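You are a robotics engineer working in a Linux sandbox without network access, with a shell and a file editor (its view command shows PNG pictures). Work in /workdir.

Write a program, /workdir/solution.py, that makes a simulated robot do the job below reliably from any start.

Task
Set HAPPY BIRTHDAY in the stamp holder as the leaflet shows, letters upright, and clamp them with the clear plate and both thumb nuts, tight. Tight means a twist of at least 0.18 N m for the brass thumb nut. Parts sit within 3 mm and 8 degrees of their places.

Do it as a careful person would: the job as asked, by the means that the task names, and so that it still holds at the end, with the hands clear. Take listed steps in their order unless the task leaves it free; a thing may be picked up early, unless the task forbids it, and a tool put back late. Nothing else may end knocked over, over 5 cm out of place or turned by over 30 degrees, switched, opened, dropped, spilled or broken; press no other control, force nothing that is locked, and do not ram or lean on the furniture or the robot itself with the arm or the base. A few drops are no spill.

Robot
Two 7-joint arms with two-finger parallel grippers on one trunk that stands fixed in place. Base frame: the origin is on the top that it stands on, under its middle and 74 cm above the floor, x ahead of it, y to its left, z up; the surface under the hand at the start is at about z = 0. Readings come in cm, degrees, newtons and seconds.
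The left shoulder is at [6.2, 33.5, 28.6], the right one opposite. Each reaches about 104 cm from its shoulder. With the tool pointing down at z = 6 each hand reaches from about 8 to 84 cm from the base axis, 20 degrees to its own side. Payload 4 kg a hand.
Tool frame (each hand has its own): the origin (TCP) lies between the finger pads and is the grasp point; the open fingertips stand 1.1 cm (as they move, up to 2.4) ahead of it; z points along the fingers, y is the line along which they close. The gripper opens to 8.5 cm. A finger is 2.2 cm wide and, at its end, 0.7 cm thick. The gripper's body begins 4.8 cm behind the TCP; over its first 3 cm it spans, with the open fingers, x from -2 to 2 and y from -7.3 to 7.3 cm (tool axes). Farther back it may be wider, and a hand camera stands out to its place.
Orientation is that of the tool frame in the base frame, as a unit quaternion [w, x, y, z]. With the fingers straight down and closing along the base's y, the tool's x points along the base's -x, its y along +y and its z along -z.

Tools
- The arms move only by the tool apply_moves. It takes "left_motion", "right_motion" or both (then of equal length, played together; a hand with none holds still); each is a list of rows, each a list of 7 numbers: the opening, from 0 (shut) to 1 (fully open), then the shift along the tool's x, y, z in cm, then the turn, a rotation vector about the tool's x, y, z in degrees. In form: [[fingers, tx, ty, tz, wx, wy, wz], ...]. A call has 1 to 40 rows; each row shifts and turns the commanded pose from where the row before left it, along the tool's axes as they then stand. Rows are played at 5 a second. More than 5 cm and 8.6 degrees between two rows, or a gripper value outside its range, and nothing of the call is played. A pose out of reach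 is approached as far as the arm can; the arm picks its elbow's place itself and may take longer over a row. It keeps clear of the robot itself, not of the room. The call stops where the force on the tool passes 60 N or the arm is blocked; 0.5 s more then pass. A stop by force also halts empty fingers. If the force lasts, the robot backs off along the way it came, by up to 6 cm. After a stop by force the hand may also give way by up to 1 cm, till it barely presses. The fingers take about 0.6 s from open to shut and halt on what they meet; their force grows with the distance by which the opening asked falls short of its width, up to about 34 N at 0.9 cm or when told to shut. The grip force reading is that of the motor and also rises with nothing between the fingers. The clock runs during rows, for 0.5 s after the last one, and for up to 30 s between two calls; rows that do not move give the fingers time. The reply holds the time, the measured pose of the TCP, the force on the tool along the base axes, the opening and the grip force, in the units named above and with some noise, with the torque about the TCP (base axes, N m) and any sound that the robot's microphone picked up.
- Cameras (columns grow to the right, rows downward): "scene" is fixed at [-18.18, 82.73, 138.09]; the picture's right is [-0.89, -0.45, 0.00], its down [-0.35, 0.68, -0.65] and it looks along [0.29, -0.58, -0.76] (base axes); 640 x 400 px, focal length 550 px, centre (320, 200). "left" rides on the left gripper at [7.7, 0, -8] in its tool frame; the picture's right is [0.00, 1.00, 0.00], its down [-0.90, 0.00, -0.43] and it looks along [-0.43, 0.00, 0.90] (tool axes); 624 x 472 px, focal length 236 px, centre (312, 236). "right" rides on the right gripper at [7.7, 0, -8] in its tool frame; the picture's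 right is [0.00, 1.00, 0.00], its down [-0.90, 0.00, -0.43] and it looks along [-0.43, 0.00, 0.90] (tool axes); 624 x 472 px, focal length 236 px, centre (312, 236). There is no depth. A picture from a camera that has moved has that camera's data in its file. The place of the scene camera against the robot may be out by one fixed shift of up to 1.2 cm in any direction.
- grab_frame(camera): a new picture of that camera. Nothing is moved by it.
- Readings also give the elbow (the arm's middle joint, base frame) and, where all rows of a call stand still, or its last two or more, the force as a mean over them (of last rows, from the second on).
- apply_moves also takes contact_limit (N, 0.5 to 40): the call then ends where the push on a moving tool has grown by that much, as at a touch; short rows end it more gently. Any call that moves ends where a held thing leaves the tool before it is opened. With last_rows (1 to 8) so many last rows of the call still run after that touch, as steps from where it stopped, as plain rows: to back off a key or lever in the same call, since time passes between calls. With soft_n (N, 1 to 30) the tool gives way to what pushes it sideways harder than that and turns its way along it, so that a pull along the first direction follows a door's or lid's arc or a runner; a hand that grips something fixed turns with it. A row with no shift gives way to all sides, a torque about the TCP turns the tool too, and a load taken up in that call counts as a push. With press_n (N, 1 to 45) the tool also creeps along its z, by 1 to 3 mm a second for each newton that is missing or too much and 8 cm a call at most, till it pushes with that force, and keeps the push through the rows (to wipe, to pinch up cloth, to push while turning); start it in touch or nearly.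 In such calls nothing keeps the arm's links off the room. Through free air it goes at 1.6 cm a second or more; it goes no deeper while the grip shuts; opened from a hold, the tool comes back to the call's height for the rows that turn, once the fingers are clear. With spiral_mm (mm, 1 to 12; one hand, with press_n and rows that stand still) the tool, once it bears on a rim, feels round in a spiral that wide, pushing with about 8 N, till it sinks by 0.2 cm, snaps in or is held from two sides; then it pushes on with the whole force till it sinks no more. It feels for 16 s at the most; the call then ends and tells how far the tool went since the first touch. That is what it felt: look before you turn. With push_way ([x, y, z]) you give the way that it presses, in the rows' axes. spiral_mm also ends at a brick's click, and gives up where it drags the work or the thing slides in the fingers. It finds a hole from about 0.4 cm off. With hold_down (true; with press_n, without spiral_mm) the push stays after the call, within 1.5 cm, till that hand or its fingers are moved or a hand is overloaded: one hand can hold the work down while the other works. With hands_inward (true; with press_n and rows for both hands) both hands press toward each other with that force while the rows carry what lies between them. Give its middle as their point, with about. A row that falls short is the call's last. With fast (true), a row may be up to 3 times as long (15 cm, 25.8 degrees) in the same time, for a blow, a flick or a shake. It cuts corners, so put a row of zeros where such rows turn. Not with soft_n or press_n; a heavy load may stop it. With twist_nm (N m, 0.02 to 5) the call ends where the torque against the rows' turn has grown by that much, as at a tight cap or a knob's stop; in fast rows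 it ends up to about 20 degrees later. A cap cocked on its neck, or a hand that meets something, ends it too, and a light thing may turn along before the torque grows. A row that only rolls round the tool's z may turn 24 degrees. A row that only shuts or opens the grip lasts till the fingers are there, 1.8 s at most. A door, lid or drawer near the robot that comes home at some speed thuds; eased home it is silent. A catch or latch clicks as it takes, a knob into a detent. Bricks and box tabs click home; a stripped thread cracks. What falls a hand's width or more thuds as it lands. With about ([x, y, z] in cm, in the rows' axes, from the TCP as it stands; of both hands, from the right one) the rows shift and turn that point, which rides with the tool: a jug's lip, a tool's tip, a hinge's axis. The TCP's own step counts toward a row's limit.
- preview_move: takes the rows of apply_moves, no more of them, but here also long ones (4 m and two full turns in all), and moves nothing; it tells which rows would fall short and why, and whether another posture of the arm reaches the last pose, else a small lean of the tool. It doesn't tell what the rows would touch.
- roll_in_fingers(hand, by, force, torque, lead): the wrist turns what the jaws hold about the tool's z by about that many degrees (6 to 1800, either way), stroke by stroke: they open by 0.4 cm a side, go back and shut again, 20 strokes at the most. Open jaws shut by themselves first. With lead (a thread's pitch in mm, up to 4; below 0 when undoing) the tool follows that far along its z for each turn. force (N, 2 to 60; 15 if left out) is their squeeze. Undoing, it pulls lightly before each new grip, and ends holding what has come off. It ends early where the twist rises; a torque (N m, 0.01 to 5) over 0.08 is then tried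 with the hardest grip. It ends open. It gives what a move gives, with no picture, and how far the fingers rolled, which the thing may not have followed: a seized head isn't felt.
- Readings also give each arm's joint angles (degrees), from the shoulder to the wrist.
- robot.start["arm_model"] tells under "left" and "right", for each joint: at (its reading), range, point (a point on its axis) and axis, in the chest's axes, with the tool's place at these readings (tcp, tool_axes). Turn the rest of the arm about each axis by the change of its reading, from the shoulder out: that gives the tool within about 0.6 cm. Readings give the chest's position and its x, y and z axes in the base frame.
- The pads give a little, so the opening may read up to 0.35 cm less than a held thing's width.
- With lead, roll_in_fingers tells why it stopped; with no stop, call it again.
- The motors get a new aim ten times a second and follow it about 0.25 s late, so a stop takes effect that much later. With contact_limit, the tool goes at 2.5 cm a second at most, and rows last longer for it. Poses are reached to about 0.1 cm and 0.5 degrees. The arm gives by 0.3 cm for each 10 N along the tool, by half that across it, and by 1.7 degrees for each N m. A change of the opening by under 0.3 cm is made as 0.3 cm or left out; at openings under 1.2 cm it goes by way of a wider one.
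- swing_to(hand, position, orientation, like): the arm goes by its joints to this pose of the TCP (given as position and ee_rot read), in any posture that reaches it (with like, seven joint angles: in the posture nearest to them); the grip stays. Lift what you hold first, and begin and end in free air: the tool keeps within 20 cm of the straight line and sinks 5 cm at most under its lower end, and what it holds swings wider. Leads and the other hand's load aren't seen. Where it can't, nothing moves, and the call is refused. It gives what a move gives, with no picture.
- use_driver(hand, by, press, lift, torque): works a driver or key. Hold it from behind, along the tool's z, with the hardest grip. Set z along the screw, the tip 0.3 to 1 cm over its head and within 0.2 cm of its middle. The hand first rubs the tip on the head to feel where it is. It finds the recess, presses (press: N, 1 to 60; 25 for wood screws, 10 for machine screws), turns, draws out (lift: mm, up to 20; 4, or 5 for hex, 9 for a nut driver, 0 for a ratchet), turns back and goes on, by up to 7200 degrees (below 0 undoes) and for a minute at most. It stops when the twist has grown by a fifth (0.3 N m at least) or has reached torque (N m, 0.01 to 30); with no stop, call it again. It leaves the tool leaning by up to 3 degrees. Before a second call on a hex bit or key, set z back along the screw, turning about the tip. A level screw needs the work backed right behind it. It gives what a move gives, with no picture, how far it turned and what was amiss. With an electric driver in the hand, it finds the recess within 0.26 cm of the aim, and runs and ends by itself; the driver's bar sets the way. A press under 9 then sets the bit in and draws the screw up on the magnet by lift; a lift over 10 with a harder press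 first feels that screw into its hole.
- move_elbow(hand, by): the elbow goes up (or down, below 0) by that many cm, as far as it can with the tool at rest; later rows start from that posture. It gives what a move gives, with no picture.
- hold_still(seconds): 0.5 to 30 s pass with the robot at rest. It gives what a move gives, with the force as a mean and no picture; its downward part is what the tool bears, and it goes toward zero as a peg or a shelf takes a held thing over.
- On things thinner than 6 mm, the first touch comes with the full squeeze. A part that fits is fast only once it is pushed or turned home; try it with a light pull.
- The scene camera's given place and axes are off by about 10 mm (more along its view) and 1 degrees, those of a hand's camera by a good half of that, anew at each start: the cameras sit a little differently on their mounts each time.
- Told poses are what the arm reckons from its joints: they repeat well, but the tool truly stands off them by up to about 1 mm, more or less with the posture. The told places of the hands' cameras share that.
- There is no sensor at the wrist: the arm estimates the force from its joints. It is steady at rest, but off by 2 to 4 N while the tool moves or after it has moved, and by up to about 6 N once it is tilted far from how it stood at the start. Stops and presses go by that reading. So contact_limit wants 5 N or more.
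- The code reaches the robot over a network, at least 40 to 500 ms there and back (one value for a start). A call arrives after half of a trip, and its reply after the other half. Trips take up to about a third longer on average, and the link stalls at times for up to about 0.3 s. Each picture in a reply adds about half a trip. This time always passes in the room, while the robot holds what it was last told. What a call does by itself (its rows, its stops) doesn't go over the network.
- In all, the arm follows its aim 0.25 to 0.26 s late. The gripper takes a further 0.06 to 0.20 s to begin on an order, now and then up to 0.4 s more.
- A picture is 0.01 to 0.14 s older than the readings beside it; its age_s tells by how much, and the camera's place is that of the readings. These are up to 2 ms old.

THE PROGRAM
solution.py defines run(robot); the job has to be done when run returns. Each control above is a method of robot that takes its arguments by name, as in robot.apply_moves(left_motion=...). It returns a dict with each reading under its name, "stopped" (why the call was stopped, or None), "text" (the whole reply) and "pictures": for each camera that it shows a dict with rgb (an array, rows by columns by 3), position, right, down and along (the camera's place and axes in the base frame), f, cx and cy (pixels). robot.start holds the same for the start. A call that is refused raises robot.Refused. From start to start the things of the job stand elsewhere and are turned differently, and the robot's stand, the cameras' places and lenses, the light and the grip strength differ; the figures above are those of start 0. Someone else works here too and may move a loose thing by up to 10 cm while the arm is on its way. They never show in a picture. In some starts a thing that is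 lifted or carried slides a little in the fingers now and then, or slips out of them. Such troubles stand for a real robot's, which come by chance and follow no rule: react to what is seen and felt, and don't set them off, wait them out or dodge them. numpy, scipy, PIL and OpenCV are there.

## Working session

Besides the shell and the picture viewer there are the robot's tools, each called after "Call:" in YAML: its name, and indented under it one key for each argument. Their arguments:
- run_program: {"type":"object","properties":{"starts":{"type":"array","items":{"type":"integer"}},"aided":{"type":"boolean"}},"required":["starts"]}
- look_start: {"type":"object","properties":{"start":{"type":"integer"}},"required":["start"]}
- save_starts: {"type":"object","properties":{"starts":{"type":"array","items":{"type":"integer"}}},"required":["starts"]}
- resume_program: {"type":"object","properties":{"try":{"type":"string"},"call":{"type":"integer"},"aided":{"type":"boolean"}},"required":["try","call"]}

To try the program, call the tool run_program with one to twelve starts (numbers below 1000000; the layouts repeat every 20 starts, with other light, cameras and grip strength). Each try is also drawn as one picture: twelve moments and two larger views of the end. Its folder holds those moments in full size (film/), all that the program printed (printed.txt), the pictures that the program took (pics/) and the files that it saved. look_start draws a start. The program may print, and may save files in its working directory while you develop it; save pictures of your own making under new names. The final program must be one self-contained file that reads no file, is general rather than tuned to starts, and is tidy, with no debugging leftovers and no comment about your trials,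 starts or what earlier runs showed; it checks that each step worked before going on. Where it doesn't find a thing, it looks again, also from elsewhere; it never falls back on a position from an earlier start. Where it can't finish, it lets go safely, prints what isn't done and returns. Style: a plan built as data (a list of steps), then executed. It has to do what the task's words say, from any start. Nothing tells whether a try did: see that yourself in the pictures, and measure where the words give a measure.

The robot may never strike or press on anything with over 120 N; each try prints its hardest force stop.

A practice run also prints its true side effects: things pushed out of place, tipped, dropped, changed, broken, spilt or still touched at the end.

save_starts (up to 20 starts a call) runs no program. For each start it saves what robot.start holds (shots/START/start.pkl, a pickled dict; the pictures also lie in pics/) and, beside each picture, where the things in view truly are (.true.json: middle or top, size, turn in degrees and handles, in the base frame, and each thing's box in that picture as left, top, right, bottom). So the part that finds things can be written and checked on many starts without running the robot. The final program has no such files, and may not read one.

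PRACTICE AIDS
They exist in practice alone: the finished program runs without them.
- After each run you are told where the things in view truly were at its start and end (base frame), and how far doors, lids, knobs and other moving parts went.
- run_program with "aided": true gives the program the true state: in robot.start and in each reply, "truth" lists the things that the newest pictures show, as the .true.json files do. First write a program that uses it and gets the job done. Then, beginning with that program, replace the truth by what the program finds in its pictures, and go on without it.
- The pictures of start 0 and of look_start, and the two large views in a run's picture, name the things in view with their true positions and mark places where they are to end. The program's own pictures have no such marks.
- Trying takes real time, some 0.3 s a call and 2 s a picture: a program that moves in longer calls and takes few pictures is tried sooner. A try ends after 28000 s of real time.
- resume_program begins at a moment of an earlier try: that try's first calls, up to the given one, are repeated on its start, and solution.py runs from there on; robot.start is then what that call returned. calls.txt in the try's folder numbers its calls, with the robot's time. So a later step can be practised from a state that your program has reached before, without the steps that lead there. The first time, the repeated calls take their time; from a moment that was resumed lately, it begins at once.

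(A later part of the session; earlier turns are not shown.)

```bash
cd /workdir && ls && wc -l src/*.py && md5sum solution_v1.txt solution.py && cat build.sh dev.sh
```

```text
build.sh
cal004.npy
cal1.py
data
dev.sh
dev_collect.py
dev_drop.py
dev_proxy.py
dev_twist.py
dl.py
ed.py
explore_base.py
glyphs.pkl
lg.sh
lib0.py
meas.py
mkdata.py
mont.py
pics
rl.py
runs
shots
solution.py
solution_v1.txt
src
start0
t_bench.py
t_cal.py
t_cf.py
t_col.py
t_dbg.py
t_fall.py
t_fall2.py
t_fitglyph.py
t_glyph.py
t_hi.py
t_hn.py
t_hold.py
t_hv.py
t_ik.py
t_ik2.py
t_lab.py
t_leaf.py
t_ly.py
t_map.py
t_mask.py
t_nut.py
t_parts.py
t_pf.py
t_pl.py
t_plan.py
t_side.py
t_slip.py
t_sp.py
t_st.py
t_tr.py
t_tw.py
unused.py
vt.py
wall.py
  257 src/a_geom.py
  190 src/b_view.py
   94 src/c_holder.py
  113 src/d1_labels.py
   97 src/d2_parts.py
  122 src/d3_fallen.py
  223 src/d4_bench.py
  231 src/e_arm.py
  162 src/f_plan.py
  548 src/g_job.py
 2037 total
6222781e980789aa8cc3064373af7840  solution_v1.txt
9d8e363888e28a32003b0bd05d163afe  solution.py
#!/bin/bash
cd /workdir; cat src/*.py $@ > solution.py; python3 -c "import solution"
#!/bin/bash
# ./dev.sh [stop title prefix] [run dir] [call]   build with the logging wrapper
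cd /workdir; cat src/*.py dev_proxy.py > solution.py
[ -n "$1" ] && echo "STOP_AT = '$1'" >> solution.py
[ -n "$2" ] && python3 - >> solution.py <<PY
import pickle,base64
print("STATE = %r" % base64.b64encode(pickle.load(open("runs/$2/meta.pkl","rb"))["states"][$3]).decode())
PY
python3 -c "import solution"
```

```bash
cd /workdir && cat src/g_job.py
```

```text
# ---------------------------------------------------------------- the job

STROKE = 200.0                                     # how far the wrist turns a nut with one grip


class Job:
    """The steps of the job. Each raises Trouble when it did not work out, and may then be tried again."""

    def __init__(self, robot):
        self.arms = Arms(robot)
        self.bench = self.planner = None
        self.holder = {}           # the holder as each arm reckons it
        self.load = None           # the way of the thing that is in a hand
        self.parked = set()
        self.turns = {STUD_Y: 0.0, -STUD_Y: 0.0}          # how far the nut on each stud has been turned

    # ---- moving about

    def travel(self, hand, goal, gap=None, without=None):
        self.park(OTHER[hand])
        self.parked.discard(hand)
        path = self.planner.route(hand, self.arms.aim[hand], goal, without)
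        self.arms.go(hand, *path, goal, gap=gap, **({} if self.load else BRISK))

    def park(self, hand):
        if hand not in self.parked:
            rest = Aim(self.bench.holder.out([17, SIDE[hand] * 38, 13]), -SIDE[hand] * 70)
            self.arms.go(hand, *self.planner.route(hand, self.arms.aim[hand], rest), **BRISK)
            if self.arms.elbow(hand, self.arms.joints(hand))[1] > 15:
                self.arms.raise_elbow(hand)
            self.parked.add(hand)

    def carried(self, view):
        return Thing(self.load.thing.name, view.tool @ self.load.held).boxes if self.load else []

    def look(self, hand):
        view = self.arms.look(hand)
        return view, self.bench.notice(view)

    def look_from(self, hand, aim):
        """A picture from a pose, or None if the arm can't go there."""
        if self.planner.effort(hand, aim) == np.inf or room(aim, FULL_GAP, self.bench.obstacles()) < 0.5:
            return None
        self.park(OTHER[hand])
        if not self.arms.can_follow(hand, self.planner.route(hand, self.arms.aim[hand], aim)):
            return None
        self.travel(hand, aim, gap=FULL_GAP)
        return self.look(hand)[0]

    # ---- finding things

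    def find_holder(self):
        arms = self.arms
        arms.raise_elbow("right")
        arms.go("right", Aim(np.array([40.0, -32.0, 21.0]), 70.0), **BRISK)
        for place, yaw in (((35, 2, 26), -150), ((35, 12, 28), -90), ((30, -4, 30), -130)):
            aim = Aim(np.array(place, float), yaw)
            arms.go("left", aim, aim, **BRISK)
            holder, score = spot_holder(arms.look("left"), (28, 0, HOLDER_TOP), (14, 20), np.arange(-40, 41, 4.0))
            if score > 0.5:
                self.bench = Bench(holder)
                self.planner = Planner(arms, self.bench)
                arms.elbow_bound = holder.p[1] - ELBOW_WIDTH
                return
        raise Trouble("the holder is not in sight")

    def calibrate(self, hand):
        """Look at the holder from all round, to learn how the camera truly sits on the hand."""
        arms, holder, side = self.arms, self.bench.holder, SIDE[hand]
        outward, views = azimuth(holder.p - arms.shoulder[hand]), []
        self.park(OTHER[hand])
        for twist, lean, height, back in ((-80, 0, 12, 3), (-40, 0, 9.5, 0), (-30, 18, 14, -2), (30, -22, 11, 3),
                                          (90, 0, 11, 3)):
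            aims = [Aim(holder.p + height * UP - back * turn("z", outward + side * twist)[:, 0],
                        outward + side * twist, tilt) for tilt in (lean, -lean, 0)]
            aim = next((aim for aim in aims if arms.strain(hand, aim) < 0.6), None)
            if aim is not None and arms.can_follow(hand, [aim]):
                self.travel(hand, aim, gap=FULL_GAP)
                views.append(arms.look(hand))
        arms.mount[hand], self.holder[hand] = calibrate(views, holder)
        self.bench.holder = self.holder[hand]

    def survey(self, hand, x=12.0, ys=(4, 13, 22, 31, 40), twist=-90.0):
        """Look over one half of the board."""
        views = []
        for y in ys:
            p = self.bench.holder.out([x, SIDE[hand] * y, 13.0])
            outward = azimuth(p - self.arms.shoulder[hand])
            view = self.look_from(hand, Aim(p, outward + np.clip(SIDE[hand] * twist - outward, -95, 95)))
            if view is not None:
                views.append(view)
                if not any(thing.name == PLATE for thing in self.bench.things):
                    self.bench.notice_plate(view)
        if self.bench.leaflet_reach[SIDE[hand]] == WORK_WIDTH:
            self.bench.notice_leaflet(views, SIDE[hand])
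        self.bench.notice_fallen(views)

    def find(self, name):
        """The loose things of a name. If none is known, look again from elsewhere, and stand up fallen pegs."""
        rounds = [(12, (2, 12, 22, 32, 41), -90), (18, (44, 33, 22, 11, 0), 90), (2, (0, 11, 22, 33, 44), 0)]
        searches = [(hand, *stops) for stops in rounds for hand in sorted(HANDS, key=lambda h: h in self.parked)]
        for _ in range(len(searches) + 8):
            if self.bench.named(name):
                return self.bench.named(name)
            if name in GLYPHS and self.bench.named(FALLEN):
                self.stand_up(self.bench.named(FALLEN)[-1])
            elif searches:
                self.survey(*searches.pop(0))
        raise Trouble(f"no {name} is in sight")

    def inspect(self, place):
        """Look at a place from near and from several sides. Gives the fallen peg that lies there, or None."""
        hand = min(HANDS, key=lambda hand: np.linalg.norm(place - self.arms.shoulder[hand]))
        outward, views = azimuth(place - self.arms.shoulder[hand]), []
        yaws = outward + SIDE[hand] * np.array([-80, 0, 80])
        shifts = ((0, 0), (-4, 0), (0, 5), (0, -5), (-4, 5), (-4, -5), (-8, 0), (-12, 0), (0, 9), (0, -9))
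        for yaw in yaws if abs(yaws[0] - self.arms.aim[hand].yaw) < 80 else yaws[::-1]:
            ahead, left = turn("z", yaw)[:, :2].T
            for forth, aside in shifts:
                view = self.look_from(hand, Aim(place + forth * ahead + aside * left, yaw).at_height(12.0))
                if view is not None:
                    views.append(view)
                    break

        def near():
            return [peg for peg in self.bench.named(FALLEN) if np.linalg.norm(middle_of(peg.frame) - place) < 3]

        self.bench.forget(near())
        self.bench.notice_fallen(views)
        return next(iter(near()), None)

    # ---- carrying

    def hover(self, aim):
        return aim.raised(3.4 + 0.07 * max(aim.lean, 0))

    def holding(self):
        return self.load is not None and abs(self.arms.gap(self.load.hand) - self.load.width) < 0.3

    def take(self, way):
        """Go to a thing, make sure that it is still there, grip it and lift it."""
        arms, hand, thing, planner = self.arms, way.hand, way.thing, self.planner
        self.park(OTHER[hand])
        there = planner.route(hand, arms.aim[hand], self.hover(way.pick), thing)
        onward = planner.route(hand, way.pick, way.place, thing)
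        planner.shunned += [(hand, way.pick), (hand, way.place)]
        if not arms.can_follow(hand, [*there, way.pick, *onward]):
            raise Trouble("the arm can't follow the planned path")
        self.travel(hand, self.hover(way.pick), gap=way.gap, without=thing)
        del planner.shunned[-1]
        if not self.still_there(thing, *self.look(hand)):
            self.bench.forget([thing])
            raise Trouble(f"the {thing.name} is no longer where it was seen")
        aim = Aim.of(thing.frame @ way.held.inverse(), way.pick.yaw)
        if aim.differs(way.pick, 0.7, 8) or room(aim, way.gap, self.bench.obstacles(thing)) < 0:
            raise Trouble(f"the {thing.name} or its neighbours have been moved")
        if not arms.move(hand, aim.at_height(arms.aim[hand].p[2]), aim, stride=1.0, contact_limit=9):
            raise Trouble(f"the fingers met something on the way down to the {thing.name}")
        offset = arms.tool(hand).into(aim.p) * (1, 0, 1)
        self.bench.forget([thing])
        if abs(arms.grip(hand, 0.0) - way.width) > 0.3:
            arms.grip(hand, way.gap)
            arms.go(hand, self.hover(aim), stride=1.5)
            self.look(hand)
            raise Trouble(f"the fingers did not close on the {thing.name}")
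        self.load = replace(way, held=way.held.shifted(offset))
        arms.go(hand, aim.raised(2.0), stride=1.0, contact_limit=20)
        del planner.shunned[-1]

    def still_there(self, thing, view, shown):
        if thing.name == FALLEN:
            share, area = Shadow(view, self.bench, middle_of(thing.frame)).agreement(thing.frame)
            return share > 0.4 or area < 1.0
        if thing.name == PLATE:
            thing.frame, share = fit_plate(view, thing.frame, (0.3, 0.3, 0.1, 0.2, 0.001, 2), (6, 4, 2, 1.5),
                                           self.bench.standing(thing))
            return share > 0.6
        return thing in shown

    def bring(self, goal, height):
        """Carry the load to some height over its goal, and see there how it sits in the fingers."""
        way = self.load
        self.travel(way.hand, self.aim_at(goal).raised(height))
        view = self.arms.look(way.hand)
        if not self.holding():
            raise Trouble(f"the {way.thing.name} has slipped out of the fingers")
        self.load = replace(way, held=refit_held(view, way))
        self.bench.notice(view, self.carried(view))
        return view

    def aim_at(self, goal):
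        return Aim.of(goal @ self.load.held.inverse(), self.load.place.yaw)

    def lower(self, aim, slowly):
        """Go down to a pose, slowly over the last stretch, until the load bears. Gives the height that is left."""
        hand = self.load.hand
        heights = np.linspace(slowly, -0.35, round((slowly + 0.35) / 0.25) + 1)
        self.arms.move(hand, aim.at_height(self.arms.aim[hand].p[2]), *map(aim.raised, heights),
                       stride=0.8, contact_limit=7)
        if not self.holding():
            raise Trouble(f"the {self.load.thing.name} has slipped out of the fingers")
        return self.arms.tool(hand).p[2] - aim.p[2]

    def seat(self, goal, depth):
        """Lower the load into or onto its place, feeling for the way if it catches. Tells whether it is home."""
        hand, aim, slack = self.load.hand, self.aim_at(goal), min(depth / 2, 0.6)
        if room(aim, self.load.width, self.bench.obstacles()) < -0.1:
            return False
        for yaw in (0.0, 0.6):
            if self.lower(replace(aim, yaw=aim.yaw + yaw), depth + 0.25) > slack:
                self.arms.feel(hand, 0.3)
            if self.arms.tool(hand).p[2] - aim.p[2] < slack:
                return True
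            self.arms.go(hand, self.arms.aim[hand].at_height(aim.p[2] + depth + 1.2), stride=1.0)
        return False

    def release(self):
        """Open the fingers and draw them up."""
        way, self.load = self.load, None
        self.arms.grip(way.hand, way.gap)
        aim = self.arms.aim[way.hand]
        self.arms.go(way.hand, aim.raised(1.0), aim.raised(2.0), self.hover(aim), self.hover(aim), stride=2.0)

    def put_down(self):
        """Put the load down at its goal on the open board, and look how it stands."""
        way = self.load
        self.bring(way.goal, 3.0)
        aim = self.aim_at(way.goal)
        if room(aim, way.gap, self.bench.obstacles()) < -0.3 or self.lower(aim, 0.75) > 1.0:
            raise Trouble(f"there is no room to put the {way.thing.name} down")
        self.release()
        if way.goal.tilt > 45 or way.thing.name == PLATE:
            self.bench.loose.append(Thing(way.thing.name, way.goal))
        elif not any(np.linalg.norm(thing.frame.p - way.goal.p) < 1.5 for thing in self.look(way.hand)[1]):
            self.inspect(middle_of(way.goal))

    def way_aside(self, thing):
        """A way to a free spot that turns a peg so that it can be taken by its front and back."""
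        return self.planner.upright(self.planner.picks(thing), (0, 25, -25, 50, -50))

    def make_room(self, thing):
        """When no grasp will do: move the nearest of the job's pegs and nuts away, and report the trouble."""
        def distance(other):
            return np.linalg.norm(other.frame.p - thing.boxes[0].frame.p)

        near = [other for other in self.bench.loose
                if other is not thing and other.name in {*TEXT, NUT} and distance(other) < 9]
        way = next(filter(None, map(self.way_aside, sorted(near, key=distance))), None)
        if way is not None:
            self.take(way)
            self.put_down()
        raise Trouble(f"there was no room to grasp the {thing.name}")

    def set_aside(self, thing):
        self.take(self.way_aside(thing) or self.make_room(thing))
        self.put_down()

    def stand_up(self, peg):
        """One move toward standing a fallen peg up: if it leans or is hemmed in, it is first laid down in the open."""
        peg = self.inspect(middle_of(peg.frame))
        if peg is not None:
            picks = self.planner.picks(peg)
            way = self.planner.upright(picks, most=2.6) if abs(peg.frame.tilt - 90) < 0.1 else None
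            self.take(way or self.planner.laid_down(picks) or self.make_room(peg))
            self.put_down()

    def clear_holder(self):
        """Take away what has fallen onto the holder."""
        for thing in [thing for thing in self.bench.loose if thing.name != PLATE and self.bench.on_holder(thing)]:
            (self.stand_up if thing.name == FALLEN else self.set_aside)(thing)

    def recover(self):
        """After trouble: get the hands clear, and put down what is still held or look where it has fallen."""
        arms, way = self.arms, self.load
        for hand in HANDS:
            if arms.aim[hand].p[2] < TRAVEL_HEIGHT - 5:
                arms.go(hand, arms.aim[hand].at_height(TRAVEL_HEIGHT - 3), stride=1.5)
        if self.holding():
            back = replace(way, goal=way.pick.frame @ way.held, place=way.pick)
            picks = [replace(way, pick=arms.aim[way.hand].at_height(TRAVEL_HEIGHT), cost=0.0)]
            way.thing.frame = picks[0].pick.frame @ way.held
            if way.thing.name == PLATE:
                self.load = back
            else:
                plan = self.planner.laid_down if way.goal.tilt > 45 else self.planner.upright
                self.load = plan(picks) or back
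            self.put_down()
        elif way is not None:
            self.load = None
            self.inspect(arms.aim[way.hand].at_height(self.bench.board + 1).p)

    def let_go(self):
        """As a last resort, lower what is held until it bears, and open the fingers."""
        if self.load is not None:
            hand = self.load.hand
            self.arms.move(hand, self.arms.aim[hand].at_height(fingertip(0.0)), stride=0.5, contact_limit=7)
            self.release()

    # ---- the letters

    def in_holder(self, hand, x, y, z, yaw=0.0):
        return self.holder[hand] @ level([x, y, z], yaw)

    def follow_holder(self, view):
        """Measure the holder anew, since it has a little play and the arm's errors vary with its posture."""
        others = [box for thing in self.bench.things for box in thing.boxes] + self.carried(view)
        holder = refit_holder(view, self.holder[view.hand], others)
        if holder is not None:
            self.bench.holder = self.holder[view.hand] = holder

    def seated(self, hand, slot, yaw=0.0):
        return self.in_holder(hand, slot.x, slot.y, PEG_SIZE[2] - SLOT_DEPTH, yaw)

    def best_way(self, things, goals):
        ways = [self.planner.best(self.planner.picks(thing), goals) for thing in things]
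        return min(filter(None, ways), key=lambda way: way.cost, default=None)

    def way_to_slot(self, slot):
        """A way for a peg into its slot. A peg that stands awkwardly is first moved to where it doesn't."""
        goals = [self.seated("left", slot, yaw) for yaw in ((0, 180) if slot.letter == "I" else (0,))]
        for most in (1.8, 3.0, np.inf):
            pegs = self.find(slot.letter)
            way = self.best_way(pegs, goals)
            if way is not None and way.cost < most:
                return way
            self.set_aside(pegs[0])
        raise Trouble(f"no grasp brings the {slot.letter} into its slot")

    def set_letter(self, slot):
        if slot not in self.bench.placed:
            self.clear_holder()
            way = self.way_to_slot(slot)
            self.take(way)
            yaw = 180.0 * (abs(wrap(way.goal.yaw - self.bench.holder.yaw)) > 90)
            self.follow_holder(self.bring(self.seated(way.hand, slot, yaw), 4.6))
            goal = self.seated(way.hand, slot, yaw)
            if not self.seat(goal, SLOT_DEPTH - RUBBER_SIZE[2]):
                raise Trouble(f"the {slot.letter} does not go into its slot")
            self.bench.placed[slot] = Thing(slot.letter, goal)
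            self.release()
            if not self.letter_faults(way.hand, [slot]):
                return
        self.mend_letter(slot)

    def letter_faults(self, hand, slots):
        """What a new picture shows to be wrong in each of some slots: "missing", "wrong" or "proud"."""
        view, faults = self.arms.look(hand), {}
        self.follow_holder(view)
        for slot in slots:
            home = self.seated(hand, slot)
            readings = [read_label(view, home.shifted(height * UP)) for height in (0, 0.5, 1.0)]
            letter, frame, misfit = min(readings, key=lambda reading: reading[2])
            turned = abs(wrap(frame.yaw - home.yaw))
            if misfit > 0.45:
                faults[slot] = "missing"
            elif letter != slot.letter or (min(turned, 180 - turned) if letter in "HI" else turned) > 8:
                faults[slot] = "wrong"
            elif np.linalg.norm(view.hit(view.project(frame.p), home.p[2]) - home.p) > 0.19:
                faults[slot] = "proud"
        return faults

    def mend_letter(self, slot):
        """Look into a slot from near. A peg that stands proud is pressed home, a wrong one is taken out."""
        arms, hand = self.arms, HANDS[int(slot.y < 0)]
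        home = self.seated(hand, slot)
        over = Aim(home.p + 5.0 * UP, self.bench.holder.yaw - 90 * SIDE[hand])
        self.travel(hand, over, gap=FULL_GAP / 2)
        faults = self.letter_faults(hand, [slot])
        if faults.get(slot) == "proud":
            arms.grip(hand, 0.0)
            arms.move(hand, over.at_height(home.p[2] + fingertip(0.0) - 0.4), stride=0.25, contact_limit=12)
            arms.go(hand, over, stride=2.0)
            arms.grip(hand, FULL_GAP / 2)
            faults = self.letter_faults(hand, [slot])
        if faults:
            del self.bench.placed[slot]
            self.inspect(home.p - PEG_SIZE[2] / 2 * UP)
            raise Trouble(f"the peg in the slot for {slot.letter} was {faults[slot]}")

    def check_letters(self):
        """Read the whole text once more, and mend what has been disturbed."""
        for slot in SLOTS:
            if slot not in self.bench.placed:
                self.set_letter(slot)
        self.clear_holder()
        for hand in sorted(HANDS, key=lambda hand: hand in self.parked):
            over = Aim(self.bench.holder.out([0, 1.5 * SIDE[hand], 8.0]), self.bench.holder.yaw - 90 * SIDE[hand])
            self.travel(hand, over, gap=FULL_GAP)
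            for slot in self.letter_faults(hand, [slot for slot in SLOTS if HANDS[int(slot.y < 0)] == hand]):
                self.mend_letter(slot)

    # ---- the plate and the nuts

    def plate_home(self, hand, yaw=0.0):
        return self.in_holder(hand, 0, 0, PEG_SIZE[2] - SLOT_DEPTH + PLATE_SIZE[2], yaw)

    def lay_plate(self):
        if PLATE in self.bench.placed:
            return
        plates = self.find(PLATE)
        way = self.best_way(plates, [self.plate_home("left", yaw) for yaw in (0, 180)]) or self.make_room(plates[0])
        self.take(way)
        yaw = 180.0 * (abs(wrap(way.goal.yaw - self.bench.holder.yaw)) > 90)
        self.bring(way.thing.frame, 3.0)
        self.follow_holder(self.bring(self.plate_home(way.hand, yaw), 3.2))
        goal = self.plate_home(way.hand, yaw)
        if not self.seat(goal, STUD_HEIGHT - PEG_SIZE[2] + SLOT_DEPTH):
            raise Trouble("the plate does not go over the studs")
        self.arms.feel(way.hand, 0.2)              # off centre, the plate can hang on the studs just over the pegs
        self.bench.placed[PLATE] = Thing(PLATE, goal)
        self.release()
        if not shows_handle(self.arms.look(way.hand), goal):
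            del self.bench.placed[PLATE]
            raise Trouble("the plate does not lie on the pegs")

    def on_stud(self, hand, stud, bottom, yaw=0.0):
        return self.in_holder(hand, 0, stud, bottom + NUT_HEIGHT, yaw)

    def start_nut(self, stud):
        """Put a nut over a stud, down to where the thread takes."""
        bottom, nuts = STUD_HEIGHT - NUT_SLIP, self.find(NUT)
        goals = [self.on_stud("left", stud, bottom, yaw) for yaw in range(0, 360, 30)]
        way = self.best_way(nuts, goals) or self.make_room(nuts[0])
        self.take(way)
        yaw = way.goal.yaw - self.bench.holder.yaw
        self.follow_holder(self.bring(self.on_stud(way.hand, stud, bottom, yaw), 2.5))
        goal = self.on_stud(way.hand, stud, bottom, yaw)
        if not self.seat(goal, NUT_SLIP):
            raise Trouble("the nut does not go over the stud")
        self.bench.placed[stud], self.turns[stud] = Thing(NUT, goal), 0.0
        self.release()

    def see_nut(self, hand, stud):
        """Check in a picture that the nut on a stud is as far down as its count of turns says."""
        view = self.arms.look(hand)
        self.follow_holder(view)
        fits = [fit_nut(view, self.on_stud(hand, stud, bottom), (0.05, 0.05, 0.5), bore=False)
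                for bottom in np.arange(STUD_HEIGHT - 1.8, STUD_HEIGHT + 0.1, 0.3)]
        frame, share = max(fits, key=lambda fit: fit[1])
        turns = (self.on_stud(hand, stud, STUD_HEIGHT - NUT_SLIP).p[2] - frame.p[2]) / THREAD_LEAD
        if share < 0.5 and self.turns[stud] < 1:
            del self.bench.placed[stud]
            raise Trouble("there is no nut on the stud")
        if share > 0.5 and turns < self.turns[stud] - 2.5:
            self.turns[stud] = max(turns, 0.0)
            raise Trouble("the nut has not followed the fingers")

    def reach_nut(self, stud):
        """Bring a hand's open fingers round the nut on a stud. Gives the hand and the yaw at which strokes begin."""
        arms, place = self.arms, self.bench.placed[stud].frame.p
        hand = min(HANDS, key=lambda hand: abs(np.linalg.norm(place - arms.shoulder[hand]) - 45))
        over = Aim(place, azimuth(place - arms.shoulder[hand]) + STROKE / 2).at_height(TRAVEL_HEIGHT - 1)
        self.travel(hand, over, gap=NUT_GAP)
        self.see_nut(hand, stud)
        nut = self.on_stud(hand, stud, STUD_HEIGHT - NUT_SLIP - THREAD_LEAD * self.turns[stud])
        aim = replace(over, p=nut.p + (fingertip(NUT_FLATS) - 1.25) * UP)
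        arms.go(hand, aim.at_height(over.p[2]), aim, stride=0.8, contact_limit=9)
        return hand, aim.yaw

    def leave_nut(self, hand, stud):
        self.arms.go(hand, self.arms.aim[hand].at_height(TRAVEL_HEIGHT - 1), stride=1.5)
        self.see_nut(hand, stud)

    def run_nut_down(self, stud):
        """Turn a nut lightly until it touches the plate."""
        if stud not in self.bench.placed:
            self.start_nut(stud)
        (hand, yaw), arms, stopped = self.reach_nut(stud), self.arms, False
        while not stopped and self.turns[stud] < NUT_TURNS - 0.05:
            arms.go(hand, Aim(arms.aim[hand].p, yaw), **BRISK)
            angle, stopped = arms.screw(hand, min(STROKE, 360 * (NUT_TURNS - self.turns[stud])))
            self.turns[stud] += max(angle, 5.0) / 360
        self.leave_nut(hand, stud)
        if self.turns[stud] < NUT_TURNS - 1.0:
            raise Trouble("the nut sticks high over the plate")

    def tighten_nut(self, stud):
        """Turn a nut with the hardest grip until it stands, and check the twist that it bears."""
        if self.turns[stud] < NUT_TURNS - 1.0:
            self.run_nut_down(stud)
        (hand, yaw), arms = self.reach_nut(stud), self.arms
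        for _ in range(4):
            arms.go(hand, Aim(arms.aim[hand].p, yaw), **BRISK)
            twist = arms.wring(hand, STROKE)
            if twist >= TIGHT:
                return self.leave_nut(hand, stud)
        raise Trouble("the nut does not get tight")

    def withdraw(self):
        for hand in HANDS:
            self.park(hand)


# ---------------------------------------------------------------- the plan

@dataclass(frozen=True)
class Step:
    title: str
    action: object
    arguments: tuple = ()
    tries: int = 8


PLAN = [
    Step("find the holder", Job.find_holder, tries=2),
    *[step for hand in HANDS for step in (
        Step(f"set the {hand} camera right", Job.calibrate, (hand,), tries=3),
        Step(f"look over the {hand} half of the board", Job.survey, (hand,), tries=3))],
    *[Step(f"set letter {k + 1}, {slot.letter}", Job.set_letter, (slot,)) for k, slot in enumerate(SLOTS)],
    Step("check the text", Job.check_letters),
    Step("lay the plate over the studs", Job.lay_plate),
    # The studs stand beyond the pegs, so tightening one nut alone would lever the plate off the other stud.
    *[Step(f"run the {side} nut down onto the plate", Job.run_nut_down, (SIDE[side] * STUD_Y,)) for side in SIDE],
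    *[Step(f"{verb} the {side} nut", Job.tighten_nut, (SIDE[side] * STUD_Y,), tries=4)
      for verb in ("tighten", "re-tighten") for side in SIDE],
    Step("take the hands clear", Job.withdraw, tries=2)]


def attempt(robot, title, action, *arguments):
    try:
        action(*arguments)
    except (Trouble, robot.Refused) as trouble:
        print(f"{title}: {trouble}")
        return False
    return True


def carry_out(robot, job, step):
    """Try a step until it works out, getting clear after each failure. Tells whether it did."""
    for _ in range(step.tries):
        if attempt(robot, step.title, step.action, job, *step.arguments):
            return True
        if not any(attempt(robot, "getting clear", job.recover) for _ in range(3)):
            attempt(robot, "letting go", job.let_go)
    return False


def run(robot):
    job = Job(robot)
    for number, step in enumerate(PLAN):
        if not carry_out(robot, job, step):
            if job.bench is not None:
                attempt(robot, "taking the hands clear", job.withdraw)
            print("Not done:", "; ".join(later.title for later in PLAN[number:]))
            return
    print("HAPPY BIRTHDAY is set and clamped.")
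```

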